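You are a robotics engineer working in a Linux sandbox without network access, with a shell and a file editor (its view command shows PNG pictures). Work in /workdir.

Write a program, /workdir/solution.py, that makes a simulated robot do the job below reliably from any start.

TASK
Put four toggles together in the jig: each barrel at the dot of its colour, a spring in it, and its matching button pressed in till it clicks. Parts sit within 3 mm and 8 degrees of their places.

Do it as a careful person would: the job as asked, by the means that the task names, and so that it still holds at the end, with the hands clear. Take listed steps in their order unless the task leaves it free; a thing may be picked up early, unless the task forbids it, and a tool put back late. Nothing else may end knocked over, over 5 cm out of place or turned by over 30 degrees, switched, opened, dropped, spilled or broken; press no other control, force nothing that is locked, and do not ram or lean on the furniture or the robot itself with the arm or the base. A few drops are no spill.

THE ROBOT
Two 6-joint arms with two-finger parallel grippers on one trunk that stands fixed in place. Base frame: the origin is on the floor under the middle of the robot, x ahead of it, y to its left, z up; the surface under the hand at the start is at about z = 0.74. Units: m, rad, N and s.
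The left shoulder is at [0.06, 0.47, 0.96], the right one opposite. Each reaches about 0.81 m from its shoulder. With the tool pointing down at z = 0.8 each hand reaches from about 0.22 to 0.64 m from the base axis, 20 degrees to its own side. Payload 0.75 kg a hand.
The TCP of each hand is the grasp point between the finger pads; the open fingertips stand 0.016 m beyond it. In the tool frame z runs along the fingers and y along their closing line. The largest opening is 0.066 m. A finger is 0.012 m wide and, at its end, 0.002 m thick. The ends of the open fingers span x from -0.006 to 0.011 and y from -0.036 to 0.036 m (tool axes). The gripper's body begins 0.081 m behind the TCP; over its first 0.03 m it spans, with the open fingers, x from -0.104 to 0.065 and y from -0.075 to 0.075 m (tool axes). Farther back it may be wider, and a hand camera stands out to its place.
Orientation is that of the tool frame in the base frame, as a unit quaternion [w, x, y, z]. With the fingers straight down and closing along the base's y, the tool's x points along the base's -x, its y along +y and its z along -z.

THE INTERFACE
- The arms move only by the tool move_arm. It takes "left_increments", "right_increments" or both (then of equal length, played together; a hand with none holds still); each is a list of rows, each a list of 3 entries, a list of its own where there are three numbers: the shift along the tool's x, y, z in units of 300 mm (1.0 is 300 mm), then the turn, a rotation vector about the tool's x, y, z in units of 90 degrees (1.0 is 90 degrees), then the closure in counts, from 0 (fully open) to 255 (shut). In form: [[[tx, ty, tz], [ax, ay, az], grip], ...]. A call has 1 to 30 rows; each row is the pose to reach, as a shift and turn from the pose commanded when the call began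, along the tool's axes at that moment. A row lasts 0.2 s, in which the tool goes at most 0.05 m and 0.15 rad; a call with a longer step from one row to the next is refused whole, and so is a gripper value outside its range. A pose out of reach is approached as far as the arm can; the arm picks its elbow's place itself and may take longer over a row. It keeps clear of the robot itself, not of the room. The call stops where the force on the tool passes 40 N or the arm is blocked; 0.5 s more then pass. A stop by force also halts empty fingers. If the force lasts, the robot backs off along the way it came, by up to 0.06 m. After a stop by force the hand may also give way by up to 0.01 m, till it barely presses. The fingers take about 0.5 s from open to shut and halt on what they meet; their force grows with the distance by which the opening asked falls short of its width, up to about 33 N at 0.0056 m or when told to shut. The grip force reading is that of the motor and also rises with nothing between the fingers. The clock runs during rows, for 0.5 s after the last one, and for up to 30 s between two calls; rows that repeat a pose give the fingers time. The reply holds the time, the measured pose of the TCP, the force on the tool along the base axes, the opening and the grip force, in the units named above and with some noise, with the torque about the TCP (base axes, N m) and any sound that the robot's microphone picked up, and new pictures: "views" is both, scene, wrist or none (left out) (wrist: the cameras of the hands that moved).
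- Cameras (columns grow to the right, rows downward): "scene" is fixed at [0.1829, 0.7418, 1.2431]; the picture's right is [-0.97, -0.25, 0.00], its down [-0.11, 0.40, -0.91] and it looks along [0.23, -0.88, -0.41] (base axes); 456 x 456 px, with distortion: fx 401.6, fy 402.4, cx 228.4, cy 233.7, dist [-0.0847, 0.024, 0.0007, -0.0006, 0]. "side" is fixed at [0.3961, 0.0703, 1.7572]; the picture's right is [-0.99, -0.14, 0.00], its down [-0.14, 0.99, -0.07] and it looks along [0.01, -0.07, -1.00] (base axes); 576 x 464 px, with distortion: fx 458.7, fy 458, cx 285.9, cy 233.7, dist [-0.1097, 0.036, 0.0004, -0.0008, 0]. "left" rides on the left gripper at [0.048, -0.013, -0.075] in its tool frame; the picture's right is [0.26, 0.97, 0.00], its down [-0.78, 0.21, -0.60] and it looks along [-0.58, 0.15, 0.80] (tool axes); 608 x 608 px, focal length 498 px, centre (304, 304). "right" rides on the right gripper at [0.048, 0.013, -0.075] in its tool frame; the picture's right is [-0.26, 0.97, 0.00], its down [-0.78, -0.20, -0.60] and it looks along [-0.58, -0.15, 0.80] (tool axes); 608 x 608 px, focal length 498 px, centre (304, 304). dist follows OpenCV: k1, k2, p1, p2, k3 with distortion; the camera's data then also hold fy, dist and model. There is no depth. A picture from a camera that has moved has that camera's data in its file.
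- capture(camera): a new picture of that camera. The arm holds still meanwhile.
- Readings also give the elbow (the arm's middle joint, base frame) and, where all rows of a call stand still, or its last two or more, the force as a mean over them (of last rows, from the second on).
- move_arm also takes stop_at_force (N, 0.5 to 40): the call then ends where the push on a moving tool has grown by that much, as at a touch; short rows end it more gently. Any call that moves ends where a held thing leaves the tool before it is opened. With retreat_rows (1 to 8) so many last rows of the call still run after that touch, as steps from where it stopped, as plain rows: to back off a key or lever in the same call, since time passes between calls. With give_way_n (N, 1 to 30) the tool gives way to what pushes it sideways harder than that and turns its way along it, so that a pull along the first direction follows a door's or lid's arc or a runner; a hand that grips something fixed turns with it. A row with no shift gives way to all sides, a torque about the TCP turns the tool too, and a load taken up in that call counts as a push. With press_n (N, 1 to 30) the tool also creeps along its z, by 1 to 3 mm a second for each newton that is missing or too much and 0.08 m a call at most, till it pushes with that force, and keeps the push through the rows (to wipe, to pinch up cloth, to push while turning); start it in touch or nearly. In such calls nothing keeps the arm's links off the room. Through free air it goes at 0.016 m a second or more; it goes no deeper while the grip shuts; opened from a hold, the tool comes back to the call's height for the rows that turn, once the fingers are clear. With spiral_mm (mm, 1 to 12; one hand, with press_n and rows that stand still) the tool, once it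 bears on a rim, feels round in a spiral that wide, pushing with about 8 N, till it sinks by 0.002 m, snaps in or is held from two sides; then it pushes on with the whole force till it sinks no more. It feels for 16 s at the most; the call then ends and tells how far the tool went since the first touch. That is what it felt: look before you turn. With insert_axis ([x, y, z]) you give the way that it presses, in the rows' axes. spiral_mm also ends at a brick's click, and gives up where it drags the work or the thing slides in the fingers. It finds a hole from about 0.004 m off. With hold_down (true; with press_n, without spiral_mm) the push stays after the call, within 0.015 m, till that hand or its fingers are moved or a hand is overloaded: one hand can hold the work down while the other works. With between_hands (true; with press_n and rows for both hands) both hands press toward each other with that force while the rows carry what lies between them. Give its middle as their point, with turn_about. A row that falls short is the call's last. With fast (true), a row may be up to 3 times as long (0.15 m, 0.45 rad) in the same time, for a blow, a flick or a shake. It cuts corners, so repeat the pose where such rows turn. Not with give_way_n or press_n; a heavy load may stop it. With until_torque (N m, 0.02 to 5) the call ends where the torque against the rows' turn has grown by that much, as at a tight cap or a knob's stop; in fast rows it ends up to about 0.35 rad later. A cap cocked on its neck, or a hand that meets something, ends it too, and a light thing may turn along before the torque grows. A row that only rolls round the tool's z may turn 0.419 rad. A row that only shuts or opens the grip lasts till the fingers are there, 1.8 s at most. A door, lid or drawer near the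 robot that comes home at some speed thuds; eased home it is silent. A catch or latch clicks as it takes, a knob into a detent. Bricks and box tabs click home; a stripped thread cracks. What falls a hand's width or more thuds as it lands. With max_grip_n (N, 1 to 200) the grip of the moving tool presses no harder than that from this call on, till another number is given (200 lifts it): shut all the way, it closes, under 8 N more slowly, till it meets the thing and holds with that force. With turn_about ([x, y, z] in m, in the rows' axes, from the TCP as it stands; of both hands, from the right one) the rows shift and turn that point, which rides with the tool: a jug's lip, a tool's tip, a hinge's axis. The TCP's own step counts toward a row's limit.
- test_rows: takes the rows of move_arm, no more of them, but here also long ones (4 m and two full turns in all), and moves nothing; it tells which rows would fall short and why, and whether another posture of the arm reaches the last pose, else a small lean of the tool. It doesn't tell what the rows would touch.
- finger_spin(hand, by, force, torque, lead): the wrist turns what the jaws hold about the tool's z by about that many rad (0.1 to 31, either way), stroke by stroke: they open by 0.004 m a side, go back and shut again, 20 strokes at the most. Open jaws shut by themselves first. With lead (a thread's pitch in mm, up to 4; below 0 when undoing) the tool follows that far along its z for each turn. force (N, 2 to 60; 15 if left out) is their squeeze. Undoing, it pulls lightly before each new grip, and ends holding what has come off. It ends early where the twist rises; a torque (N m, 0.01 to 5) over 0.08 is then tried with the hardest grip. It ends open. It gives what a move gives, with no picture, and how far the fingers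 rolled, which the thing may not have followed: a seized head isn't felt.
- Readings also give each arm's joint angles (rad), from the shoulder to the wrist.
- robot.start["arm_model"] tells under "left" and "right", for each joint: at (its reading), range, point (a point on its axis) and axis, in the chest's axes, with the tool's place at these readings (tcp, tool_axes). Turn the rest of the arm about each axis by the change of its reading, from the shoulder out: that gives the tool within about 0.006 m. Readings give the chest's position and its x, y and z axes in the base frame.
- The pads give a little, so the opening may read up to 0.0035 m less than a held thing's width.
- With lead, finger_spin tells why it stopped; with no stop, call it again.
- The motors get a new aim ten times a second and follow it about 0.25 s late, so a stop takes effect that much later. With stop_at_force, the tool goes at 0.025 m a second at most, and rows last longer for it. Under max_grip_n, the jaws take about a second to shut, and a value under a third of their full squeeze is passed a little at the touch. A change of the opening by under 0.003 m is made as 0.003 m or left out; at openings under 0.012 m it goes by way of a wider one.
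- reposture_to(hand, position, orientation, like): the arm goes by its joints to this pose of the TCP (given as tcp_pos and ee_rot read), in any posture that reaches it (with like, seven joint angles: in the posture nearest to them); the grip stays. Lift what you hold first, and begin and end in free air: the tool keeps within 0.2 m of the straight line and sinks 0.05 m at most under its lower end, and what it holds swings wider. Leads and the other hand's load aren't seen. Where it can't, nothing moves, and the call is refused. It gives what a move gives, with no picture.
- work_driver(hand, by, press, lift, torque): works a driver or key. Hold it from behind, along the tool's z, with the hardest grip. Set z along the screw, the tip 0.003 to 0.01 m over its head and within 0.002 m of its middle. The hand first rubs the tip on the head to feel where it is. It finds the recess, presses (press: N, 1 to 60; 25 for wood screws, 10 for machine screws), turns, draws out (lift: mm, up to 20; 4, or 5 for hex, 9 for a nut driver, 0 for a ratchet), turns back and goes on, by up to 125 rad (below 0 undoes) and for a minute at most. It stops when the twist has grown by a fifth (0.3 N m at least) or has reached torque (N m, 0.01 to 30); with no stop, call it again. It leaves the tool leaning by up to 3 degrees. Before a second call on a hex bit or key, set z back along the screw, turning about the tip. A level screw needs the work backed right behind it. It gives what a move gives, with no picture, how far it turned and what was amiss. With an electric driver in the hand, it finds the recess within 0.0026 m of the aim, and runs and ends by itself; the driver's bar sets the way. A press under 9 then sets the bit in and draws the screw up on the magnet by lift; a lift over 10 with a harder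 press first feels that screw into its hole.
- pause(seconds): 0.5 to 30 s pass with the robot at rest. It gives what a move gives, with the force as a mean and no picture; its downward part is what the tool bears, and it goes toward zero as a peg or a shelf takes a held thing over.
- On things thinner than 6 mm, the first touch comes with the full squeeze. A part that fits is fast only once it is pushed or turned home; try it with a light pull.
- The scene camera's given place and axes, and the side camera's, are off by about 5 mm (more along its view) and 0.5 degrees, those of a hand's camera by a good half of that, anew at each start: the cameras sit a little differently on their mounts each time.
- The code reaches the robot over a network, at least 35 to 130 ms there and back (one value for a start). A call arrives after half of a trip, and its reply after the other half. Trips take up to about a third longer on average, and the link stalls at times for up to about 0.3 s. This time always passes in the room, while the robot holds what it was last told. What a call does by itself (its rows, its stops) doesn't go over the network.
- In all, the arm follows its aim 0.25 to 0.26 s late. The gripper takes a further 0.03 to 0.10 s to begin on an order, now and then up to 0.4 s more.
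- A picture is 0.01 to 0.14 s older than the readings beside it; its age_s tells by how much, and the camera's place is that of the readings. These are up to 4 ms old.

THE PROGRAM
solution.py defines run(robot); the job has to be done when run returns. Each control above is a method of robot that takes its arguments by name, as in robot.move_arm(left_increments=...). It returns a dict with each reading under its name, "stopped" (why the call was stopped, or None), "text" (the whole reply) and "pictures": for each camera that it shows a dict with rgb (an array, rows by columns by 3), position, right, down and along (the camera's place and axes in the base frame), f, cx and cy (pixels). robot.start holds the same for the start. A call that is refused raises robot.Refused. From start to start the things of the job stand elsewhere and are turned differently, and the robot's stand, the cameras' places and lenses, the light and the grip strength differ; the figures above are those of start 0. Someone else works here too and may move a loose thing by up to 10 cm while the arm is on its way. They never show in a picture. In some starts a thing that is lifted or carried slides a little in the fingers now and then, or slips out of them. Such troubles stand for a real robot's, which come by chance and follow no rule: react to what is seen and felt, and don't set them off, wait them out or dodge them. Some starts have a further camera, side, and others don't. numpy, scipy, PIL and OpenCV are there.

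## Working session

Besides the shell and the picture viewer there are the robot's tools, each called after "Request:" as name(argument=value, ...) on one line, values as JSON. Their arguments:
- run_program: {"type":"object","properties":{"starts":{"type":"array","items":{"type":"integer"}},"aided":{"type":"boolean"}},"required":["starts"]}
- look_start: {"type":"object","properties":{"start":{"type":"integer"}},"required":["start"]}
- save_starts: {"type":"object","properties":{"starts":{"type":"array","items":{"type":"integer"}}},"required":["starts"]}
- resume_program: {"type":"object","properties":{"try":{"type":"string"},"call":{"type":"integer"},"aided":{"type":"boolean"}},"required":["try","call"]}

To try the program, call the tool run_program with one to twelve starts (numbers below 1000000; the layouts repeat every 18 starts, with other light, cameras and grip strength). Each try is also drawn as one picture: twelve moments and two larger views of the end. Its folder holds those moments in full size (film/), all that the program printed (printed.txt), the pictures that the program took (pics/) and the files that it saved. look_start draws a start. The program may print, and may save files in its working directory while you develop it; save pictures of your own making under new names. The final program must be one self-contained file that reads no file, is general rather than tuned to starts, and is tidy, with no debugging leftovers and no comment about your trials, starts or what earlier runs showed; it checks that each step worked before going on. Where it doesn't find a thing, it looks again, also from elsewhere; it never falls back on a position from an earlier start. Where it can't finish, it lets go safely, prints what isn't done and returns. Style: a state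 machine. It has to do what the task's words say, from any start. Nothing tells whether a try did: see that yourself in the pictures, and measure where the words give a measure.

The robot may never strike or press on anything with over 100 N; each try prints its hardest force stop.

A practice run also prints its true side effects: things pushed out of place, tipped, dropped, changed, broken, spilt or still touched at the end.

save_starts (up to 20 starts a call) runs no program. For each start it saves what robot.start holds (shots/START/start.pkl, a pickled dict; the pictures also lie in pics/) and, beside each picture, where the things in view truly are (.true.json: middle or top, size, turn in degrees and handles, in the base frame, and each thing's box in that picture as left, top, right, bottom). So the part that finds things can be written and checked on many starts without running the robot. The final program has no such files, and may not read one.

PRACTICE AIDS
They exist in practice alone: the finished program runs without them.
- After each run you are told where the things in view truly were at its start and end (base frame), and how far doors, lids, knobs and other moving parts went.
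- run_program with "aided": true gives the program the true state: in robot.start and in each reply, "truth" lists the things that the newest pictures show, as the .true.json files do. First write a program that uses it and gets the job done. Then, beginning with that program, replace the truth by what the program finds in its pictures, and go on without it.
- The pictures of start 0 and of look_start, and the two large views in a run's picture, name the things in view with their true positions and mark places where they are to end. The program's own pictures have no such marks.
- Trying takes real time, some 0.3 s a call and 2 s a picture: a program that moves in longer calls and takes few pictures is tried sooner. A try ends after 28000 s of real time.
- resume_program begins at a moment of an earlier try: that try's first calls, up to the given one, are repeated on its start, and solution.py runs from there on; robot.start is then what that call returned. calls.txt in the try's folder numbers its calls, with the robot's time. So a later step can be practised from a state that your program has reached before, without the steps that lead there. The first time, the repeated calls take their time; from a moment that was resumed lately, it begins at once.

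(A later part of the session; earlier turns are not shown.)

```bash
cd /workdir && cat src/70_job.py; cat h_log.py; cat dev.py; cat build.py
```

```text
# ---------------------------------------------------------------- the job

class State(enum.Enum):
    FIND_JIG = "find_jig"
    SURVEY = "survey"
    CHOOSE = "choose"
    REACH = "reach"
    GRASP = "grasp"
    CARRY = "carry"
    INSERT = "insert"
    PRESS = "press"
    VERIFY = "verify"
    SET_DOWN = "set_down"
    RECOVER = "recover"
    INSPECT = "inspect"
    FINISH = "finish"
    DONE = "done"


TASKS = [(shape, slot) for shape in (BARREL, SPRING, BUTTON) for slot in range(4)]
GOOD = 0.72  # the least score of a part seen from close by


class Job:
    def __init__(self, robot):
        self.arms = [Arm(robot, "left"), Arm(robot, "right")]
        self.arm = self.scene = None
        self.task = self.part = self.step = self.held = self.view = None
        self.direct = self.clicked = False
        self.tries, self.searches = collections.Counter(), collections.Counter()
        self.false_parts = []

    def run(self):
        state = State.FIND_JIG
        while state is not State.DONE:
            try:
                state = getattr(self, state.value)()
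            except Interrupted as reason:
                print(f"A move ended early: {reason}")
                self.tries["stops"] += 1
                state = State.RECOVER if self.tries["stops"] < 25 else State.FINISH

    # ---- moving about

    def use(self, arm):
        """Makes one arm the working one, with the other out of its way."""
        for other in self.arms:
            if other is not arm and self.arm in (other, None):
                self.arm = other
                self.travel(move(0.32, 0.5 * other.outward, 1.0) @ pointing(0, 0), opening=FULL_OPENING)
        self.arm = arm

    def travel(self, hand, **options):
        """Takes the working hand to a pose, over whatever is in between."""
        arm, goal = self.arm, self.arm.joints_for(hand)
        if not np.isfinite(arm.strain(goal)):
            raise Interrupted("the pose is out of reach")
        if arm.adrift:
            arm.anchor()
        load = None if self.held is None else carry(self.held, grid(*[(-1, 0, 1)] * 3) * self.part.shape.half)
        routes = []
        for lift in (0, 0.015, 0.03, 0.05, 0.08, 0.12):
            up, over = (arm.joints_for(move(z=lift) @ arm.hand_at(joints)) for joints in (arm.aim, goal))
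            if np.isfinite([up, over]).all():
                middle = [up] + arm.between(up, over)
                gap = 1 if self.scene is None else self.scene.room(
                    arm.hand_at(np.array(middle)), max(arm.opening, options.get("opening", 0)),
                    () if self.held is None else [self.part], load).min()
                routes.append((min(gap, 14 * MM), -lift, arm.between(arm.aim, up) + middle + arm.between(over, goal, 15 * MM)))
        arm.trim = np.zeros(6)
        return arm.follow(max(routes, key=lambda route: route[:2])[2], **options)

    def look_at(self, target, height, yaws, tilts=(0, 10, 20, 30, 40), merit=None):
        """A view of a target from the easiest of some directions, or None if the arm gets to none."""
        arm, (yaw, tilt) = self.arm, grid(yaws, tilts).T
        hands = arm.facing(np.asarray(target), height, pointing(yaw * DEG, tilt * DEG))
        costs = arm.strain(arm.joints_for(hands)) + np.abs(yaw - yaws[0]) / 60 + tilt / 40
        if self.scene:
            costs[self.scene.room(hands, FULL_OPENING) < 10 * MM] = np.inf
        if merit:
            costs -= [merit(hand @ arm.mount) if np.isfinite(cost) else 0 for hand, cost in zip(hands, costs)]
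        for index in np.argsort(costs)[:5]:
            if np.isfinite(costs[index]) and arm.can_reach([arm.joints_for(hands[index])]):
                return self.travel(hands[index], opening=FULL_OPENING, look=True)
        return None

    def sweep(self, round_):
        """Views of the working arm's half of the table; each round looks from elsewhere."""
        side = self.arm.outward
        x, yaw, height = [(0.41, 95, 0.27), (0.36, 50, 0.22), (0.48, 70, 0.2), (0.33, 110, 0.22)][round_ % 4]
        middle = -0.05 if self.scene is None else self.scene.jig[1, 3]
        views = [self.look_at([x, middle + side * y, TABLE], height, -side * (yaw + np.array([0, -20, 20, -40])))
                 for y in (0.27, 0.16, 0.05)]
        return [view for view in views if view]

    # ---- states

    def find_jig(self):
        """Finds the jig and calibrates each arm on it."""
        views = []
        for arm in self.arms:
            self.use(arm)
            own = self.sweep(0)
            for round_ in range(1, 5):
                found = next(filter(None, map(spot_jig, own)), None)
                if found or self.scene:
                    break
                own += self.sweep(round_)
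            if not (found or self.scene):
                print("The jig was not found.")
                return State.FINISH
            self.scene = self.scene or Scene(*found)
            if not self.calibrate_arm(own):
                print(f"The {arm.side} arm could not be calibrated on the jig.")
                return State.FINISH
            if arm is self.arms[0]:
                self.scene.jig, arm.base = move(*-arm.base * [1, 1, 0]) @ self.scene.jig, arm.base * [0, 0, 1]
            views += own
        self.take_stock(views, False)
        self.scene.find_card()
        return State.CHOOSE

    def calibrate_arm(self, views):
        arm, scene, seen = self.arm, self.scene, []
        postures = calibration_postures(arm, scene.jig, 14)
        for batch in (postures[:7], postures[7:]):
            while batch:
                joints = batch.pop(int(norm(np.array(batch) - arm.aim).argmin()))
                if arm.can_reach([joints]):
                    view = self.travel(arm.hand_at(joints), look=True)
                    seen.append((view, jig_in(view, scene.jig, scene.order)))
            mount = measure_mount(views + [view for view, _ in seen])
            arm.mount = arm.mount if mount is None else mount
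            good = [sighting for sighting in seen if sighting[1] is not None]
            if len(good) >= 6 and calibrate(arm, scene.jig, good) < 1.2 * MM:
                return True
        return len(good) >= 4 and calibrate(arm, scene.jig, good) < 2.5 * MM

    def take_stock(self, views, fallen):
        """Lists anew the loose parts that are still needed."""
        scene = self.scene
        needed = collections.Counter((shape, self.material(shape, slot)) for shape, slot in TASKS
                                     if (shape, slot) not in scene.seated)
        found = []
        for view in views:
            free = view.past_fingers()
            for part in scene.seated.values():
                free &= 1 - grow(part.shape.silhouette(view, inverse(view.camera) @ part.pose), 3)
            for dot in DOTS:
                rim = circle(scene.jig @ move(*dot), DOT_RADIUS + 2 * MM, 16)[:, :3]
                paint(free, view.pixels(inverse(view.camera), rim), 0)
            found += sightings(view, {material for _, material in needed}, fallen, free,
                               lambda spot: spot[0] > 0.17 and abs(spot[1]) < 0.55 and (fallen or not scene.on_jig(spot)))
        scene.views, scene.loose = views, []
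        for part in merge(found):
            false = any(other.material == part.material and norm(other.place - part.place) < 12 * MM
                        for other in self.false_parts)
            if needed[part.shape, part.material] > 0 and not false:
                needed[part.shape, part.material] -= 1
                scene.loose.append(part)

    def material(self, shape, slot):
        return "steel" if shape is SPRING else self.scene.order[slot]

    def survey(self):
        views = []
        for arm in sorted(self.arms, key=lambda arm: arm is not self.arm):
            self.use(arm)
            views += self.sweep(self.searches[self.task])
        self.searches[self.task] += 1
        self.take_stock(views, True)
        return State.CHOOSE

    def choose(self):
        """Picks the next part to fit, and a way to move it."""
        scene = self.scene
        for shape, slot in TASKS:
            before = TASKS[TASKS.index((shape, slot)) - 4]
            if ((shape, slot) not in scene.seated and (shape is BARREL or before in scene.seated)
                    and self.tries[shape, slot] < 10 and self.searches[shape, slot] < 8):
                self.task = shape, slot
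                break
        else:
            return State.INSPECT
        parts = [part for part in scene.loose if part.shape is shape and part.material == self.material(shape, slot)]
        parts.sort(key=lambda part: (not part.upright, part.score < 0.75, -part.place[1]))
        without = [scene.seated.get((BARREL, slot)), scene.seated.get((SPRING, slot))]
        for part in parts:
            for step, direct in scene.routes(self.arms, part, self.release_pose(), without + [part]):
                arm, first, last = step.arm, step.start @ step.grasp, step.goal @ step.grasp
                self.use(arm)
                if all(arm.can_reach(arm.joints_for(np.array([aside(arm, hand), hand])))
                       for aside, hand in ((standoff, first), (lookout, last))):
                    self.tries[self.task] += 1
                    part.pose = step.start
                    self.part, self.step, self.direct = part, step, direct
                    return State.REACH
        return State.SURVEY

    def release_pose(self):
        shape, slot = self.task
        return move(z=SPRING_DROP if shape is SPRING else 0) @ self.scene.seat(shape, slot)

    def reach(self):
        """Goes over the part and measures it afresh; someone may have moved it."""
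        arm, part, step = self.arm, self.part, self.step
        self.view = self.travel(standoff(arm, part.pose @ step.grasp), opening=step.width + FINGER_ROOM, look=True)
        free = self.view.past_fingers()
        pose, score = locate(self.view, part, [part.pose @ turn("z", angle * DEG) for angle in (0, -10, 10)], 14 * MM, free)
        if score < GOOD:
            if part.score < 0.85:
                self.false_parts.append(part)
            return State.SURVEY
        change = step_of(inverse(part.pose) @ pose)
        part.pose = pose
        return State.GRASP if norm(change[:3]) < 10 * MM and norm(change[3:]) < 10 * DEG else State.CHOOSE

    def grasp(self):
        arm, part, step = self.arm, self.part, self.step
        views = [(self.view, self.view.past_fingers())]
        for _ in range(3):
            arm.settle(part.pose @ step.grasp, 1 * MM, 2)
            view = arm.stay(look=True)
            views = views[:1] + [(view, view.past_fingers())]
            pose, score = locate(view, part, [part.pose], 6 * MM, views[1][1])
            if score < GOOD:
                arm.rise(35 * MM)
                return State.SURVEY
            part.pose, _ = refine(views, part, pose, rise=3 * MM if part.shape is not SPRING else 1 * MM)
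            miss = place_of(part.pose @ step.grasp) - place_of(view.hand)
            if norm(miss) < 1.8 * MM:
                break
        arm.stay(4, opening=0)
        if abs(arm.width + MM - step.width) > 2.5 * MM:
            arm.stay(3, opening=step.width + FINGER_ROOM)
            arm.rise(35 * MM)
            return State.SURVEY
        gripped = inverse(view.hand) @ part.pose @ step.grasp
        pitch = np.arctan2(gripped[0, 2], gripped[2, 2])
        self.held = move(gripped[0, 3], 0, gripped[2, 3]) @ turn("y", pitch) @ inverse(step.grasp)
        self.scene.loose.remove(part)
        arm.rise(20 * MM)
        return State.CARRY if self.direct else State.SET_DOWN

    def check_hold(self, view):
        """Measures where the part now sits in the fingers."""
        held, share = in_fingers(view, self.part, self.held)
        if self.arm.width < self.step.width - 4 * MM:
            raise Interrupted("the part has left the fingers")
        if share > 0.45:
            self.held = held

    def over_seat(self, height):
        """The part's pose with its foot at a height over the rim, turned as planned."""
        shape, slot = self.task
        alike = self.scene.seat(shape, slot) @ GRASPS[shape].alike
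        seat = alike[np.einsum("nij,ij->n", alike[:, :3, :3], self.step.goal[:3, :3]).argmax()]
        return move(z=ENTRY_DEPTH[shape] + height) @ seat

    def carry(self):
        """Brings the part beside its place and measures both."""
        arm, scene, (shape, slot) = self.arm, self.scene, self.task
        view = self.travel(lookout(arm, self.over_seat(3 * MM) @ inverse(self.held)), look=True)
        self.check_hold(view)
        free = view.past_fingers(3) & (1 - grow(shape.silhouette(view, inverse(arm.mount) @ self.held), 5))
        self.correction = np.eye(4)
        if shape is BARREL:
            for other in scene.seated.values():
                free &= 1 - grow(other.shape.silhouette(view, inverse(view.camera) @ other.pose), 6)
            near = JIG_EDGES[norm(JIG_EDGES[:, :3] - POCKETS[slot]) < 70 * MM]
            around = scene.jig @ move(*POCKETS[slot])
            jig, share, count = fit_edges([Sight(view, inverse(view.camera), free, view.logs)], lambda _: near,
                                          lambda x: around @ pose_of(x) @ move(*-POCKETS[slot]),
                                          [1 * MM] * 3 + [0.15 * DEG] * 3, (9, 6, 4, 2))
            if share > 0.5 and count > 20:
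                self.correction = jig @ inverse(scene.jig)
        else:
            barrel = scene.seated[BARREL, slot]
            pose, score = locate(view, barrel, [barrel.pose], 4 * MM, free)
            if score > 0.6:
                barrel.pose = pose
        return State.INSERT

    def insert(self):
        """Lowers the part into its pocket or barrel; where it lands on the rim, lifts it and aims anew."""
        arm, (shape, slot) = self.arm, self.task
        depth = 8 * MM
        for attempt in range(6):
            for _ in range(3):
                foot = carry(self.held, [0, 0, -shape.half[2] * np.sign(self.step.goal[2, 2])])
                target = self.correction @ self.over_seat(2 * MM)
                arm.settle(target @ inverse(self.held), 0.4 * MM, 4, foot)
                before = self.held
                self.check_hold(arm.stay(look=True))
                if norm(place_of(self.held) - place_of(before)) < 0.5 * MM:
                    break
            for level in np.array([-2, -5, -8]) * MM:
                hand = self.correction @ self.over_seat(level) @ inverse(self.held)
                arm.lower(hand)
                if arm.hand[2, 3] - hand[2, 3] > 4.5 * MM:
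                    break
            else:
                if shape is BUTTON:
                    return State.PRESS
                if shape is BARREL:
                    arm.lower(self.correction @ self.over_seat(-POCKET_DEPTH) @ inverse(self.held), 2)
                return State.VERIFY
            arm.rise(7 * MM)
        return State.VERIFY

    def press(self):
        """Pushes the button home, harder each time, till it clicks."""
        arm = self.arm
        hand = self.over_seat(-ENTRY_DEPTH[BUTTON]) @ inverse(self.held)
        self.clicked = False
        for force in (4, 10, 16, 22, 28):
            arm.lower(hand, force)
            if "snap" in arm.reply["text"]:
                self.clicked = True
                break
        return State.VERIFY

    def let_go(self):
        arm = self.arm
        arm.follow([arm.joints], rest=0)
        arm.stay(3, opening=self.step.width + FINGER_ROOM - 4 * MM)
        self.part.pose, self.held = arm.hand @ self.held, None
        arm.rise(16 * MM)

    def verify(self):
        """Lets go, and looks whether the part is where it belongs."""
        arm, scene, part, (shape, slot) = self.arm, self.scene, self.part, self.task
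        hand = arm.hand
        self.let_go()
        if shape is SPRING:
            barrel = scene.seated[BARREL, slot]
            view = self.look_at(barrel.place + [0, 0, 12 * MM], 35 * MM, -arm.outward * np.array([0, 15, -15, 30, 45, 60, 90]),
                                (-10, 0, 10, 20, 30, 40),
                                lambda camera: min(len(into_barrel(place_of(inverse(barrel.pose) @ camera))), 30) / 6)
            pose, score = locate(view, barrel, [barrel.pose], 4 * MM, view.past_fingers())
            if score > GOOD:
                barrel.pose = pose
            fitted = steel_in_barrel(view, barrel) > 0.03
            part.pose = scene.seat(shape, slot)
        else:
            view = self.travel(standoff(arm, hand), look=True)
            seat = scene.seat(shape, slot)
            free = view.past_fingers()
            if shape is BUTTON:
                free &= 1 - (grow(BARREL.silhouette(view, inverse(view.camera) @ scene.seated[BARREL, slot].pose), 3)
                             & (1 - BUTTON.silhouette(view, inverse(view.camera) @ seat)))
            part.pose, score = locate(view, part, [seat], 5 * MM, free)
            fitted = score > 0.6 and norm(part.place - place_of(seat)) < 3 * MM and (shape is BARREL or self.clicked)
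        if not fitted:
            return State.SURVEY
        scene.seated[self.task] = part
        return State.CHOOSE

    def set_down(self):
        """Stands the part on a free spot of the table, for a new grasp."""
        arm, part, goal = self.arm, self.part, self.step.goal
        self.check_hold(self.travel(lookout(arm, move(z=15 * MM) @ goal @ inverse(self.held)), look=True))
        hand = goal @ inverse(self.held)
        arm.settle(move(z=4 * MM) @ hand, 2 * MM, 2)
        arm.lower(hand, 3)
        self.let_go()
        part.pose = goal
        self.scene.loose.append(part)
        return State.CHOOSE

    def recover(self):
        """After a move that ended early: gets clear, and goes on with the part if it is still held."""
        arm = self.arm
        arm.stay(2)
        if self.held is not None and arm.width > self.step.width - 4 * MM:
            arm.rise(25 * MM)
            return State.CARRY if self.direct else State.SET_DOWN
        self.held = None
        arm.rise(40 * MM)
        return State.SURVEY if self.scene and self.scene.views else State.FIND_JIG

    def inspect(self):
        return State.FINISH

    def finish(self):
        if self.held is not None:
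            self.let_go()
        self.use(None)
        seated = self.scene.seated if self.scene else {}
        missing = [f"the {shape.name} of the {(self.scene.order if self.scene else COLOURS)[slot]} toggle"
                   for shape, slot in TASKS if (shape, slot) not in seated]
        print("Not done: " + ", ".join(missing) + "." if missing else "All four toggles are put together.")
        return State.DONE


def run(robot):
    Job(robot).run()
import pickle as _pk, time as _tm, builtins as _b, traceback as _tb
np.set_printoptions(precision=2,suppress=True,linewidth=200)
LOG=[]; TAG=['']; _T0=_tm.time(); _F=open('trace.txt','w'); _J=[None]; _N=[0]; _EV=[]
def T(*a): _b.print(*a,file=_F,flush=True)
def print(*a): T('PRINT',*a); _EV.append(' '.join(map(str,a))[:70])
def _truth(reply,name):
    L=[t for t in reply.get('truth') or [] if t['name'].replace('toggle ','')==name]
    return ' '.join('%s y%d t%d'%((np.array(t['centre'])*1e3).astype(int),t['yaw'],t['tilt']) for t in L)
def _ps(P): return 'None' if P is None else '%s y%.1f t%.1f'%((place_of(P)*1e3).round(1),np.arctan2(P[1,0],P[0,0])/DEG,np.arccos(np.clip(P[2,2],-1,1))/DEG)
_follow=Arm.follow
def _f(self,path,**kw):
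    try: return _follow(self,path,**kw)
    except Interrupted as e:
        T('INTERRUPTED',TAG[0],e,[l for l in self.reply['text'].split('\n') if not l.startswith(('left_','right_','chest'))]); raise
    finally:
        j=_J[0]; heard=[l for l in self.reply['text'].split('\n') if l.startswith('heard')]
        if heard: T('   ',heard)
        pic=kw.get('look') and self.reply.get('pictures')
        LOG.append(dict(tag=TAG[0],side=self.side,joints=self.joints,aim=self.aim,command=self.command,heading=self.heading,trim=self.trim,width=self.width,force=self.force,offsets=self.offsets,base=self.base,mount=self.mount,pinch=self.pinch,
            held=j and j.held,part=j and j.part and (j.part.shape.name,j.part.material,j.part.pose),call=_N[0],
            time=self.reply['time'],truth=self.reply.get('truth'),png=cv2.imencode('.png',np.asarray(self.reply['pictures'][self.side]['rgb']))[1] if pic else None))
Arm.follow=_f
def _wrap(owner,name,show):
    f=getattr(owner,name) if owner else globals()[name]
    def g(*a,**k):
        r=f(*a,**k); s=show(r,*a,**k)
        if s: T('   ',name,s)
        return r
    setattr(owner,name,g) if owner else globals().__setitem__(name,g)
_quiet=lambda:TAG[0].split(':')[-1] in('find_jig','survey')
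_wrap(Arm,'settle',lambda r,a,*x,**k:'%s trim %s'%(r*1e3,a.trim*1e3))
_wrap(Arm,'lower',lambda r,a,h,force=0,**k:'F%d miss %s force %s w %.1f'%(force,(place_of(a.hand)-place_of(h))*1e3,a.force,a.width*1e3))
_wrap(Arm,'can_reach',lambda r,a,p:not r and 'NO')
_wrap(None,'refine',lambda r,v,p,*a,**k:not _quiet() and '%s %s s%.2f | %s'%(p,_ps(r[0]),r[1],_truth(v[-1][0].arm.reply,str(p)) if p.shape is not SPRING or len(v)>1 else ''))
_wrap(None,'in_fingers',lambda r,v,p,h:'d %s s%.2f at %s | %s'%(step_of(r[0]@inverse(h))*([1e3]*3+[57.3]*3),r[1],_ps(v.hand@r[0]),_truth(v.arm.reply,str(p)) if p.shape is not SPRING else ''))
_wrap(None,'steel_in_barrel',lambda r,*a:'%.3f'%r)
_wrap(None,'calibrate',lambda r,a,j,s:'%s n%d %.2f off %s base %s'%(a.side,len(s),r*1e3,a.offsets/DEG,a.base*1e3))
_wrap(None,'measure_mount',lambda r,v:r is None and 'FAILED')
_wrap(Job,'take_stock',lambda r,j,*a:'; '.join('%s %s %.2f%s'%(p,(p.place[:2]*1e3).astype(int),p.score,'' if p.upright else ' L') for p in j.scene.loose))
_wrap(Scene,'find_card',lambda r,s:'%.3f jig %s'%(s.card,_ps(s.jig)))
def _state(name):
    f=getattr(Job,name)
    def g(j):
        _J[0]=j; TAG[0]=('%s%d:'%(j.task[0].name[:2],j.task[1]) if j.task else '')+name
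        if name!='choose': T(TAG[0],'call',_N[0],'real %.0f'%(_tm.time()-_T0))
        if name in('survey','recover','set_down'): _EV.append(TAG[0])
        r=f(j)
        if name=='choose' and r is State.REACH:
            h,g=j.step.start@j.step.grasp,j.step.goal@j.step.grasp; yaw=lambda h:np.arctan2(-h[0,1],h[1,1])/DEG
            T('== %s slot %d %s cost %.1f yaw %.0f>%.0f tilt %.0f>%.0f w%.0f %s'%(j.part,j.task[1],j.step.arm.side,j.step.cost,yaw(h),yaw(g),np.arcsin(h[2,0])/-DEG,np.arcsin(g[2,0])/-DEG,j.step.width*1e3,'' if j.direct else 'VIA '+_ps(j.step.goal)))
        if name=='carry' and j.task[0] is BARREL: T('    correction',(place_of(j.correction@j.over_seat(0))-place_of(j.over_seat(0)))*1e3)
        return r
    setattr(Job,name,g)
for _s in State:
    if _s is not State.DONE: _state(_s.value)
class _Count:
    def __init__(s,r): s._r=r; s.start=r.start
    def __getattr__(s,n):
        f=getattr(s._r,n)
        def g(**k): _N[0]+=1; return f(**k)
        return g if n in('move_arm','reposture_to','test_rows','pause','capture') else f
_run=run
def run(robot):
    try: _run(_Count(robot))
    except Exception: T(_tb.format_exc()); _b.print(_tb.format_exc()[-400:])
    finally:
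        j=_J[0]; sc=j and j.scene
        _pk.dump(dict(log=LOG,start={k:v for k,v in robot.start.items() if k!='pictures'},found=sc and (sc.jig,sc.order)),open('log.pkl','wb'))
        _b.print('real %.0f'%(_tm.time()-_T0),' | '.join(_EV)[-500:])
import pickle,glob,sys
from lib import *
np.set_printoptions(precision=4,suppress=True,linewidth=200)
class Run:
    def __init__(s,name):
        s.name=name if '_' in name else sorted(glob.glob(f'runs/*_start{name}'))[-1][5:]
        s.d=pickle.load(open(f'runs/{s.name}/log.pkl','rb')); s.log=s.d['log']; s.start=s.d['start']
        s.last={e['side']:e for e in s.log}
    def view(s,e,final=False):
        a=Arm(s,e['side']); c=s.last[e['side']] if final else e
        a.offsets,a.base,a.mount,a.pinch=c["offsets"],c["base"],c["mount"],c.get("pinch",PINCH); a.joints=e['joints']; a.width=e['width']
        a.reply={'pictures':{e['side']:dict(rgb=cv2.imdecode(e['png'],1),f=498.,cx=304.,cy=304.)}}
        v=View(a); v.tag=e['tag']; v.truth=e['truth']; v.e=e; return v
    def views(s,*tags,final=True): return [s.view(e,final) for e in s.log if e['png'] is not None and (not tags or any(t in e['tag'] for t in tags))]
def sheet(ims,sz=456,cols=None,names=None,out='pics/a.png'):
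    ims=[cv2.resize(np.ascontiguousarray(i),(sz,sz*i.shape[0]//i.shape[1]),interpolation=cv2.INTER_AREA if i.shape[1]>sz else cv2.INTER_CUBIC) for i in ims]; n=cols or 1830//sz
    for i,t in zip(ims,names or []): cv2.putText(i,str(t),(4,i.shape[0]-6),0,.5,(255,0,255),1+(sz>400))
    while len(ims)%n and len(ims)>n: ims.append(ims[0]*0)
    cv2.imwrite(out,np.vstack([np.hstack(ims[k:k+n]) for k in range(0,len(ims),n)])[...,::-1])
def dots(im,uv,col=(255,0,255),k=1,r=1):
    for p in np.reshape(uv,(-1,2)):
        if np.abs(p).max()<2000: cv2.circle(im,(int(round(((p[0]+.5)*k-.5)*8)),int(round(((p[1]+.5)*k-.5)*8))),int(8*r),col,-1,cv2.LINE_AA,3)
    return im
def outline(im,mask,col=(0,255,255)):
    cv2.drawContours(im,cv2.findContours(mask.astype('u1'),cv2.RETR_LIST,cv2.CHAIN_APPROX_NONE)[0],-1,col,1); return im
if __name__=='__main__':
    r=Run(sys.argv[1]); V=r.views(*sys.argv[3:]); sheet([v.rgb for v in V],int(sys.argv[2]),names=[v.tag for v in V])
import glob,sys
s=''.join(open(f).read() for f in sorted(glob.glob('src/*.py'))).rstrip()+'\n'
open('lib.py','w').write(s)
for h in sys.argv[1:]: s+='\n\n'+open(h).read()
open('solution.py','w').write(s); compile(s,'solution.py','exec'); print(len(s.split('\n')),'lines')
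```

View /workdir/start0/pics/000_scene.png

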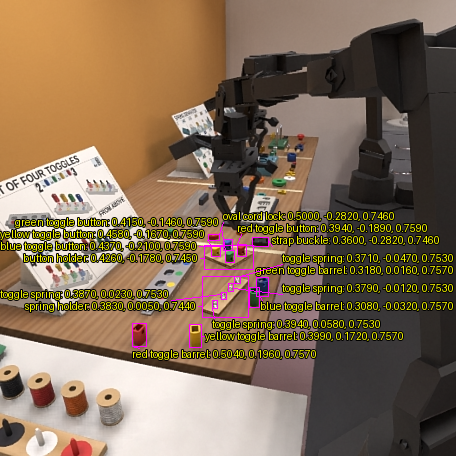

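Request:
run_program(starts=[7], aided=true)

```text
start 7: the program ran to its end; ended at 1901 s after 738 calls; force stops 0; side effects: none; picture: runs/009_start7/film.png
truly, at the start (base frame, m): red toggle barrel middle [0.384, -0.049, 0.757], turned 94.0 degrees; toggle spring middle [0.4, -0.112, 0.753], turned -96.0 degrees; yellow toggle barrel middle [0.416, 0.031, 0.757], turned -56.0 degrees; toggle spring middle [0.397, -0.148, 0.753], turned -96.0 degrees; green toggle barrel middle [0.462, 0.01, 0.757], turned -100.0 degrees; toggle spring middle [0.393, -0.184, 0.753], turned -96.0 degrees; blue toggle barrel middle [0.319, -0.093, 0.757], turned 58.0 degrees; toggle spring middle [0.389, -0.219, 0.753], turned -96.0 degrees; red toggle button middle [0.369, -0.337, 0.759], turned -89.0 degrees; yellow toggle button middle [0.415, -0.288, 0.759], turned -89.0 degrees; green toggle button middle [0.368, -0.289, 0.759], turned -89.0 degrees; blue toggle button middle [0.417, -0.336, 0.759], turned -89.0 degrees; button holder middle [0.392, -0.313, 0.745], turned -89.0 degrees; strap buckle middle [0.36, -0.432, 0.746], turned -82.0 degrees; oval cord lock middle [0.5, -0.432, 0.746], turned -160.0 degrees; half-round ring middle [0.43, -0.488, 0.745], turned -105.0 degrees
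truly, at the end (base frame, m): red toggle barrel middle [0.538, -0.083, 0.765], turned 91.0 degrees; yellow toggle barrel middle [0.538, -0.135, 0.765], turned -90.0 degrees; toggle spring middle [0.395, -0.153, 0.753], turned -96.0 degrees; green toggle barrel middle [0.537, -0.187, 0.765], turned -89.0 degrees; toggle spring middle [0.391, -0.189, 0.753], turned -96.0 degrees; blue toggle barrel middle [0.539, -0.238, 0.765], turned 91.0 degrees; toggle spring middle [0.388, -0.225, 0.753], turned -95.0 degrees; red toggle button middle [0.369, -0.337, 0.759], turned -89.0 degrees; yellow toggle button middle [0.415, -0.288, 0.759], turned -89.0 degrees; green toggle button middle [0.367, -0.289, 0.759], turned -89.0 degrees; blue toggle button middle [0.539, -0.238, 0.782], turned -88.0 degrees; strap buckle middle [0.36, -0.432, 0.746], turned -82.0 degrees; half-round ring middle [0.43, -0.488, 0.745], turned -105.0 degrees; oval cord lock middle [0.5, -0.432, 0.746], turned -160.0 degrees; sample case middle [0.43, -0.66, 0.75], turned -90.0 degrees; button holder middle [0.392, -0.313, 0.745], turned -89.0 degrees
real 1363  ba0:survey | ba0:survey | ba0:survey | ba0:survey | ba0:survey | ba0:survey | ba1:survey | ba1:survey | ba1:survey | ba1:survey | ba1:survey | ba1:survey | ba1:survey | ba1:survey | ba2:survey | ba2:survey | ba2:survey | ba2:survey | ba2:survey | ba2:survey | ba2:survey | ba2:survey | ba3:survey | ba3:survey | ba3:survey | bu3:survey | bu3:survey | bu3:survey | bu3:survey | bu3:survey | bu3:survey | bu3:survey | bu3:survey | Not done: the barrel of the red toggle, the barrel of the yellow toggl
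```

```bash
cd /workdir && cut -c1-200 runs/009_start7/trace.txt | head -70
```

```text
find_jig call 0 real 0
    calibrate left n7 0.57 off [ 0.93  0.39  0.27  0.77 -1.56  0.48] base [ 4.29 25.22  4.39]
    calibrate right n7 0.61 off [-2.02  0.29 -0.32  2.97  2.66 -1.69] base [-8.81 -3.01  1.86]
    take_stock blue barrel [309 -97] 0.96; red barrel [376 -58] 0.95; yellow button [ 401 -295] 0.92; green barrel [456  -1] 0.90; yellow barrel [409  21] 0.90; spring [ 381 -190] 0.88; spring [ 377 -
    find_card 0.155 jig [ 527.3 -170.5  758. ] y-1.2 t0.0
== red barrel slot 0 right cost 0.2 yaw 3>-1 tilt 20>20 w26 
ba0:reach call 48 real 47
    refine red barrel [377.2 -57.8 754.7] y-87.4 t0.2 s0.94 | [384 -49 757] y94 t0
ba0:grasp call 49 real 49
    settle [-0.54 -0.8  -1.83] trim [ 1.47 -9.34 -7.52  2.43  2.81 -7.55]
    refine red barrel [376.4 -57.8 755.5] y-87.1 t0.1 s0.93 | [384 -49 757] y94 t0
    refine red barrel [376.5 -57.8 755.5] y-87.1 t0.2 s0.92 | [384 -49 757] y94 t0
    settle [-0.98  1.59  0.55] trim [  2.28  -9.38 -14.27  -0.28   6.47  -2.03]
    refine red barrel [376.3 -57.7 755.6] y-87.2 t0.2 s0.94 | [384 -49 757] y94 t0
    refine red barrel [376.5 -57.8 755.4] y-87.3 t0.2 s0.92 | [384 -49 757] y94 t0
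ba0:carry call 57 real 56
    in_fingers d [-0.5  -0.15  0.01 -0.81  0.73  0.37] s0.77 at [ 507.7 -119.   795.6] y-91.3 t1.8 | [ 516 -108  797] y90 t1
    correction [ 0.25 -0.73 -0.01]
ba0:insert call 58 real 58
    settle [ 1.18 -3.48 -2.8 ] trim [-1.94 -5.79 -8.19  0.13  2.19  1.61]
    in_fingers d [ 0.24  0.03 -0.34 -0.18  0.21  0.2 ] s0.75 at [530.1 -96.6 774.3] y-91.7 t0.1 | [538 -85 776] y90 t1
    lower F0 miss [-0.06 -0.52 -3.18] force [1.8 1.5 1.3] w 24.8
    lower F0 miss [-0.04 -0.8  -2.27] force [1.8 2.3 1.4] w 24.8
    lower F0 miss [-0.19 -0.9  -2.27] force [0.4 0.7 2.1] w 24.8
    lower F2 miss [ 0.17 -0.75 -1.34] force [ 0.6 -0.2  6.6] w 24.8
ba0:verify call 67 real 65
    refine red barrel [536.2 -94.5 764.4] y87.6 t0.3 s0.61 | [538 -83 765] y91 t0
ba0:survey call 71 real 68
    take_stock blue barrel [ 309 -100] 0.96 L; green barrel [455   0] 0.95; yellow button [ 401 -297] 0.94; yellow barrel [408  22] 0.93; spring [ 377 -226] 0.89; spring [ 381 -190] 0.83; spring [ 390
== red barrel slot 0 right cost 0.9 yaw 2>-1 tilt 20>20 w26 
ba0:reach call 87 real 97
    refine red barrel [538.6 -93.5 757.8] y-70.3 t0.3 s0.62 | [538 -83 765] y91 t0
ba0:survey call 88 real 100
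    take_stock yellow barrel [409  22] 1.00 L; green barrel [457   0] 0.95; yellow button [ 401 -296] 0.94; spring [ 377 -227] 0.88; green button [ 354 -296] 0.88; spring [ 385 -155] 0.86; red button 
ba0:survey call 101 real 126
    take_stock yellow barrel [409  22] 0.94 L; green barrel [455  -1] 0.94; spring [ 376 -226] 0.86; yellow button [ 402 -295] 0.84; spring [ 381 -190] 0.84; red button [ 353 -343] 0.78; spring [ 822 
ba0:survey call 114 real 154
    take_stock blue barrel [309 -97] 1.01; yellow barrel [409  22] 0.98 L; green barrel [455   0] 0.90; green button [ 353 -297] 0.89; spring [ 377 -227] 0.88; yellow button [ 401 -296] 0.88; spring [
ba0:survey call 127 real 182
    take_stock blue barrel [ 309 -101] 0.97 L; green barrel [455   0] 0.95; yellow button [ 402 -294] 0.94; yellow barrel [409  21] 0.90; spring [ 381 -190] 0.88; spring [ 377 -226] 0.85; spring [ 385
ba0:survey call 140 real 215
    take_stock yellow barrel [409  23] 1.00 L; green barrel [456   0] 0.97; yellow button [ 401 -295] 0.95; spring [ 377 -226] 0.91; spring [ 390 -119] 0.87; green button [ 354 -296] 0.87; blue barrel
ba0:survey call 153 real 246
    take_stock green barrel [455  -1] 0.98; spring [ 376 -226] 0.91; yellow barrel [409  21] 0.90 L; spring [ 381 -190] 0.88; yellow button [ 402 -294] 0.86; blue button [ 402 -344] 0.77; red button [
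ba0:survey call 166 real 277
    take_stock blue barrel [ 309 -101] 1.01 L; yellow barrel [409  22] 0.98 L; green barrel [455   0] 0.91 L; green button [ 353 -297] 0.90; yellow button [ 401 -296] 0.89; spring [ 377 -227] 0.88; sp
ba1:survey call 179 real 315
    take_stock blue barrel [ 310 -101] 0.96 L; yellow button [ 401 -294] 0.94; green barrel [455   0] 0.94; yellow barrel [409  21] 0.92; spring [ 377 -226] 0.87; spring [ 381 -190] 0.82; spring [ 385
== yellow barrel slot 1 right cost 0.1 yaw 32>-1 tilt 20>20 w26 
ba1:reach call 194 real 351
    refine yellow barrel [410.7  23.1 754.4] y-56.4 t0.3 s0.89 | [416  31 757] y-56 t0
ba1:grasp call 195 real 353
    settle [ 0.09 -1.93 -2.05] trim [  1.39 -10.33  -9.32  -4.09   5.36   5.61]
    refine yellow barrel [411.3  22.7 754.6] y-57.8 t0.2 s0.89 | [416  31 757] y-56 t0
    refine yellow barrel [411.4  22.7 754.5] y-58.0 t0.4 s0.83 | [416  31 757] y-56 t0
    settle [ 1.9  -0.82  1.53] trim [ -1.94 -14.6   -9.57  -1.4    0.56  -0.67]
    refine yellow barrel [411.1  22.6 754.6] y-57.6 t0.5 s0.88 | [416  31 757] y-56 t0
    refine yellow barrel [411.2  22.7 754.3] y-58.0 t0.6 s0.84 | [416  31 757] y-56 t0
    settle [-1.45 -1.76 -2.72] trim [  1.49 -11.27 -17.6   -2.63   6.03   3.25]
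    refine yellow barrel [411.2  22.6 754.7] y-57.8 t0.4 s0.90 | [416  31 757] y-56 t0
    refine yellow barrel [411.3  22.7 754.5] y-57.9 t0.4 s0.82 | [416  31 757] y-56 t0
ba1:carry call 206 real 361
    in_fingers d [ 0.11 -0.2  -0.42 -0.58 -0.22  0.48] s0.72 at [ 506.8 -170.   796.7] y-91.7 t0.6 | [ 516 -159  798] y-90 t1
    correction [ 0.16 -0.51  0.6 ]
ba1:insert call 207 real 364
    settle [-1.84 -0.01 -2.94] trim [ -0.61  -5.57 -12.23   2.79   7.91  -0.01]
    in_fingers d [ 0.09  0.   -0.01 -0.02  0.32 -0.12] s0.73 at [ 526.3 -145.1  774.6] y-91.3 t0.6 | [ 535 -134  776] y-90 t1
    lower F0 miss [ 0.16 -0.37 -0.61] force [ 0.8 -1.4  4.1] w 24.8
    lower F0 miss [ 0.78 -1.22 -1.95] force [1.4 0.3 3.1] w 24.8
    lower F0 miss [ 0.51 -1.17 -1.64] force [2.3 0.3 2.7] w 24.8
```

```bash
cd /workdir && cut -c1-170 runs/009_start7/trace.txt | grep -v take_stock | grep -v ":survey" | sed -n '58,200p'
```

```text
== green barrel slot 2 right cost 0.9 yaw -10>-1 tilt 25>25 w26 
ba2:reach call 317 real 618
    refine green barrel [456.5  -1.1 754.3] y-101.4 t0.1 s0.93 | [462  10 757] y-100 t0
ba2:grasp call 319 real 621
    settle [-0.73  1.08 -0.49] trim [  2.37 -15.31 -10.37  -1.66   3.96   2.27]
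    refine green barrel [455.6  -0.9 755.5] y-100.6 t0.4 s0.89 | [462   9 757] y-100 t0
    refine green barrel [455.6  -0.9 755.3] y-101.0 t0.2 s0.87 | [462   9 757] y-100 t0
    settle [-0.56  0.08 -0.06] trim [  0.34 -23.39  -0.77  -2.72  -4.88   1.6 ]
    refine green barrel [455.7  -1.1 755.4] y-101.0 t0.6 s0.89 | [462   9 757] y-100 t0
    refine green barrel [455.5  -1.  755.4] y-100.8 t0.3 s0.82 | [462   9 757] y-100 t0
ba2:carry call 327 real 629
    in_fingers d [-0.15 -0.12  0.04 -0.6  -0.16 -0.18] s0.79 at [ 504.5 -220.6  795.4] y-90.9 t0.7 | [ 515 -210  796] y-90 t1
    correction [-0.04 -0.71  0.89]
ba2:insert call 328 real 631
    settle [-0.9  -1.89 -2.78] trim [-1.35 -8.88 -5.6   4.72  4.6  -3.65]
    in_fingers d [ 0.04  0.01 -0.05 -0.08 -0.07  0.14] s0.81 at [ 526.  -199.1  775.1] y-91.2 t0.1 | [ 536 -188  776] y-90 t0
    lower F0 miss [ 0.05 -1.17  0.17] force [-3.5 -1.7  4.9] w 24.8
    lower F0 miss [ 0.73 -0.89 -0.22] force [1.1 0.2 3. ] w 24.8
    lower F0 miss [ 0.5  -0.91 -1.27] force [0.9 0.9 2.4] w 24.8
    lower F2 miss [ 0.83 -0.88 -1.64] force [1.4 1.3 5.6] w 24.8
ba2:verify call 337 real 640
    refine green barrel [ 534.8 -198.3  766.1] y89.4 t0.4 s0.60 | [ 537 -187  765] y-89 t0
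== green barrel slot 2 right cost 0.4 yaw 1>-1 tilt 10>10 w26 
ba2:reach call 384 real 740
    refine green barrel [ 532.1 -198.5  760.2] y-75.5 t0.5 s0.64 | [ 537 -187  765] y-89 t0
== blue barrel slot 3 right cost 0.3 yaw -29>-1 tilt 15>15 w26 
ba3:reach call 453 real 902
    refine blue barrel [ 311.2 -100.5  754.9] y-123.1 t0.2 s0.94 | [319 -93 757] y58 t0
ba3:grasp call 454 real 905
    settle [ 0.24 -0.32 -1.03] trim [  0.52 -10.67  -3.91   0.07   0.6    2.38]
    refine blue barrel [ 310.7 -100.3  755.9] y-123.1 t0.2 s0.90 | [319 -93 757] y58 t0
    refine blue barrel [ 310.6 -100.2  756. ] y-123.2 t0.3 s0.85 | [319 -93 757] y58 t0
    settle [-0.65 -0.19 -0.8 ] trim [  0.52 -10.67  -3.91   0.07   0.6    2.38]
    refine blue barrel [ 310.5 -100.5  755.7] y-122.9 t0.3 s0.91 | [319 -93 757] y58 t0
    refine blue barrel [ 310.4 -100.4  755.9] y-122.9 t0.3 s0.82 | [319 -93 757] y58 t0
ba3:carry call 461 real 911
    in_fingers d [-0.3  -0.2   0.1  -0.25  0.56 -0.09] s0.74 at [ 506.6 -274.3  798.3] y-91.2 t1.4 | [ 518 -263  799] y90 t1
    correction [-0.03 -0.56  1.  ]
ba3:insert call 462 real 914
    settle [-2.19  0.17 -2.21] trim [ -1.79 -10.9   -2.25   4.94  -0.58  -6.81]
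    in_fingers d [ 0.11  0.04 -0.14  0.09 -0.22 -0.06] s0.79 at [ 523.5 -249.1  775.6] y-91.1 t0.2 | [ 535 -238  776] y90 t0
    lower F0 miss [-0.35  0.03  0.08] force [-3.  -2.5  3.1] w 24.8
    lower F0 miss [ 0.29 -1.07 -1.2 ] force [-0.5 -0.4  2.9] w 24.8
    lower F0 miss [ 0.12 -1.19 -1.51] force [1.6 0.1 1.7] w 24.8
    lower F2 miss [ 0.15 -1.11 -1.52] force [1.5 0.8 2.6] w 24.8
ba3:verify call 471 real 922
    refine blue barrel [ 530.9 -250.1  764.8] y90.8 t0.4 s0.60 | [ 537 -239  765] y90 t0
== blue barrel slot 3 right cost 4.3 yaw 89>89 tilt 0>0 w19 
ba3:reach call 518 real 1027
    refine blue barrel [ 526.  -247.7  763.1] y91.2 t0.4 s0.78 | [ 537 -239  765] y90 t0
ba3:grasp call 519 real 1030
    settle [-1.55  0.62 -4.33] trim [-0.98 -7.76  2.09  4.13 -5.32 -6.2 ]
    refine blue barrel [ 526.1 -248.1  763.9] y89.6 t1.0 s0.76 | [ 537 -239  765] y90 t0
    refine blue barrel [ 525.8 -248.8  764.6] y90.5 t1.5 s0.75 | [ 537 -239  765] y90 t0
    settle [-0.57 -1.69 -2.21] trim [  0.45 -14.24  -0.02   1.8    0.26  -2.33]
    refine blue barrel [ 525.8 -248.9  764.8] y89.4 t2.0 s0.78 | [ 537 -239  765] y90 t0
    refine blue barrel [ 525.8 -249.   764.9] y90.2 t1.9 s0.75 | [ 537 -239  765] y90 t0
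    settle [-0.07  0.02 -0.61] trim [  0.45 -14.24  -0.02   1.8    0.26  -2.33]
    refine blue barrel [ 525.7 -248.9  764.8] y89.2 t2.3 s0.79 | [ 537 -239  765] y90 t0
    refine blue barrel [ 525.7 -249.   764.8] y89.8 t2.2 s0.76 | [ 537 -239  765] y90 t0
ba3:carry call 529 real 1038
    in_fingers d [-1.04 -0.17  0.17  0.73 -1.26 -0.27] s0.66 at [ 495.3 -259.7  801.5] y88.9 t0.7 | [ 507 -251  802] y89 t1
    correction [0.73 0.59 0.14]
ba3:insert call 530 real 1041
    settle [ 0.25 -0.07 -0.52] trim [ -0.82 -13.84  -3.45   2.56   1.63  -0.98]
    in_fingers d [ 0.95  0.14 -0.88 -0.22  1.94  1.17] s0.76 at [ 526.4 -249.1  777.2] y87.8 t2.0 | [ 538 -239  777] y89 t0
    settle [-0.52 -1.05 -0.07] trim [  0.2  -17.85   0.25   3.04  -1.04  -0.51]
    in_fingers d [ 0.32  0.04 -0.23  0.    0.61 -0.  ] s0.65 at [ 525.8 -249.4  777.1] y88.7 t0.8 | [ 537 -239  777] y90 t2
    lower F0 miss [0.38 0.1  1.37] force [ 0.1 -0.2  5. ] w 17.8
    lower F0 miss [ 0.94 -0.82  3.56] force [-1.5 -0.9  6.8] w 17.8
    lower F0 miss [ 0.37 -1.15  0.95] force [1.2 0.  0.9] w 17.8
    lower F2 miss [-0.06 -1.11  0.5 ] force [-0.4 -1.4  6.4] w 17.8
ba3:verify call 544 real 1055
    refine blue barrel [ 525.6 -247.8  764. ] y90.4 t0.8 s0.77 | [ 537 -238  765] y90 t0
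== spring slot 3 right cost 0.2 yaw 45>90 tilt 10>10 w11 
sp3:reach call 550 real 1059
    refine spring [ 390.5 -120.6  754.2] y35.0 t0.0 s0.90 | 
== spring slot 3 right cost 0.2 yaw 50>90 tilt 10>10 w11 
sp3:reach call 553 real 1061
    refine spring [ 390.1 -121.   754.7] y40.0 t0.1 s0.90 | 
== spring slot 3 right cost 0.2 yaw 40>90 tilt 10>10 w11 
sp3:reach call 556 real 1063
    refine spring [ 389.7 -121.2  755.1] y30.0 t0.0 s0.89 | 
== spring slot 3 right cost 0.2 yaw 45>90 tilt 10>10 w11 
sp3:reach call 559 real 1065
    refine spring [ 390.  -120.9  754.7] y55.0 t0.0 s0.90 | 
== spring slot 3 right cost 0.2 yaw 40>90 tilt 10>10 w11 
sp3:reach call 562 real 1066
    refine spring [ 389.5 -121.3  755.1] y30.0 t0.0 s0.90 | 
== spring slot 3 right cost 0.2 yaw 45>90 tilt 10>10 w11 
sp3:reach call 565 real 1068
    refine spring [ 389.6 -121.4  755. ] y55.0 t0.0 s0.91 | 
== spring slot 3 right cost 0.2 yaw 40>90 tilt 10>10 w11 
sp3:reach call 568 real 1069
    refine spring [ 390.  -120.8  754.4] y50.0 t0.1 s0.90 | 
== spring slot 3 right cost 0.2 yaw 50>90 tilt 10>10 w11 
sp3:reach call 571 real 1071
    refine spring [ 390.4 -120.5  754. ] y60.0 t0.1 s0.90 | 
== spring slot 3 right cost 0.2 yaw 45>90 tilt 10>10 w11 
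sp3:reach call 574 real 1072
    refine spring [ 390.6 -120.6  753.8] y45.0 t0.1 s0.90 | 
sp3:grasp call 575 real 1073
    settle [-2.29  0.39 -1.88] trim [  2.93 -10.46  -3.25   3.41   1.23   0.58]
    refine spring [ 390.7 -120.7  753.5] y45.0 t0.2 s0.85 | 
    refine spring [ 390.9 -120.5  753.2] y45.0 t0.3 s0.87 | [ 400 -112  753] y-96 t0 [ 397 -148  753] y-96 t0 [ 393 -184  753] y-96 t0 [ 389 -219  753] y-96 t0
    settle [ 0.44 -1.1  -0.54] trim [  0.25 -13.96  -3.94   3.23   1.34  -4.13]
    refine spring [ 390.9 -120.7  753.1] y45.0 t0.4 s0.91 | 
    refine spring [ 391.3 -120.3  752.6] y45.0 t0.4 s0.88 | [ 400 -112  753] y-96 t0 [ 397 -148  753] y-96 t0 [ 393 -184  753] y-96 t0 [ 389 -219  753] y-96 t0
sp3:carry call 583 real 1081
    in_fingers d [-0.38  0.29 -2.06  0.08  0.67 -0.01] s0.50 at [ 497.8 -265.2  818.6] y90.4 t1.8 | 
    refine blue barrel [ 527.3 -245.   766.5] y94.4 t1.0 s0.66 | [ 537 -238  765] y90 t0
sp3:insert call 584 real 1083
    settle [0.38 0.19 0.66] trim [ -2.03 -16.2   -0.96   7.55   1.16  -4.35]
    in_fingers d [-0.02 -0.31  1.16 -0.16 -1.42  0.03] s0.50 at [ 527.8 -244.6  793.3] y94.4 t1.7 | 
    settle [-0.22 -0.14 -0.5 ] trim [ -2.03 -16.2   -0.96   7.55   1.16  -4.35]
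    in_fingers d [-0.11  0.06  0.15  0.11 -0.37 -0.02] s0.69 at [ 526.9 -245.1  793.2] y94.5 t1.1 | 
    lower F0 miss [-0.19 -0.7  -0.39] force [-4.4 -1.5  2.2] w 9.5
    lower F0 miss [-0.17 -0.24 -0.09] force [-2.2 -0.5  1.8] w 9.5
    lower F0 miss [-0.16 -0.38 -0.23] force [0.8 0.2 0.7] w 9.5
sp3:verify call 594 real 1093
    refine blue barrel [ 525.3 -248.7  765.6] y88.5 t0.7 s0.79 | [ 538 -238  765] y90 t0
    steel_in_barrel 0.322
== blue button slot 3 right cost 0.1 yaw -29>-1 tilt 15>14 w23 
bu3:reach call 601 real 1099
    refine blue button [ 531.6 -257.2  758. ] y-130.9 t0.2 s0.59 | [ 417 -336  759] y-89 t0
== blue button slot 3 right cost 0.3 yaw -2>-1 tilt 5>4 w23 
bu3:reach call 618 real 1132
    refine blue button [ 403.4 -344.7  757.7] y-90.3 t0.3 s0.85 | [ 417 -336  759] y-89 t0
bu3:grasp call 619 real 1135
    settle [-0.56 -0.78 -1.26] trim [ -0.71 -10.69  -1.41   3.83   0.88  -4.62]
    refine blue button [ 403.6 -345.   758.2] y-89.3 t0.5 s0.83 | [ 417 -336  759] y-89 t0
    refine blue button [ 403.3 -344.9  758.4] y-89.5 t0.8 s0.77 | [ 417 -336  759] y-89 t0
    settle [-0.38 -0.04 -0.54] trim [  1.85 -11.9   -4.14  -2.62   2.42   3.49]
    refine blue button [ 403.5 -345.   758.4] y-89.6 t0.8 s0.84 | [ 417 -336  759] y-89 t0
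    refine blue button [ 403.4 -344.9  758.4] y-89.8 t0.9 s0.78 | [ 417 -336  759] y-89 t0
bu3:carry call 627 real 1142
    in_fingers d [-0.15 -0.06  0.    0.27 -0.55  0.79] s0.76 at [ 510.  -271.7  820.5] y-92.2 t1.4 | [ 522 -261  822] y-91 t3
    refine blue barrel [ 527.4 -248.6  768.1] y91.7 t0.7 s0.63 | [ 538 -238  765] y90 t0
bu3:insert call 628 real 1144
    settle [-1.62  0.85 -0.79] trim [ -0.36 -17.2   -0.23   4.09  -0.56  -2.91]
    in_fingers d [ 0.19  0.05 -0.4  -0.31  0.67 -0.38] s0.69 at [ 525.6 -247.8  800.6] y-87.6 t1.6 | [ 537 -237  801] y-87 t2
    settle [-0.23  0.17 -0.27] trim [ -0.06 -14.61  -3.42   3.26   2.16  -0.13]
    in_fingers d [-0.13 -0.03  0.18 -0.1   0.28 -0.19] s0.67 at [ 527.3 -248.7  800.4] y-88.0 t1.3 | [ 539 -238  801] y-87 t2
```

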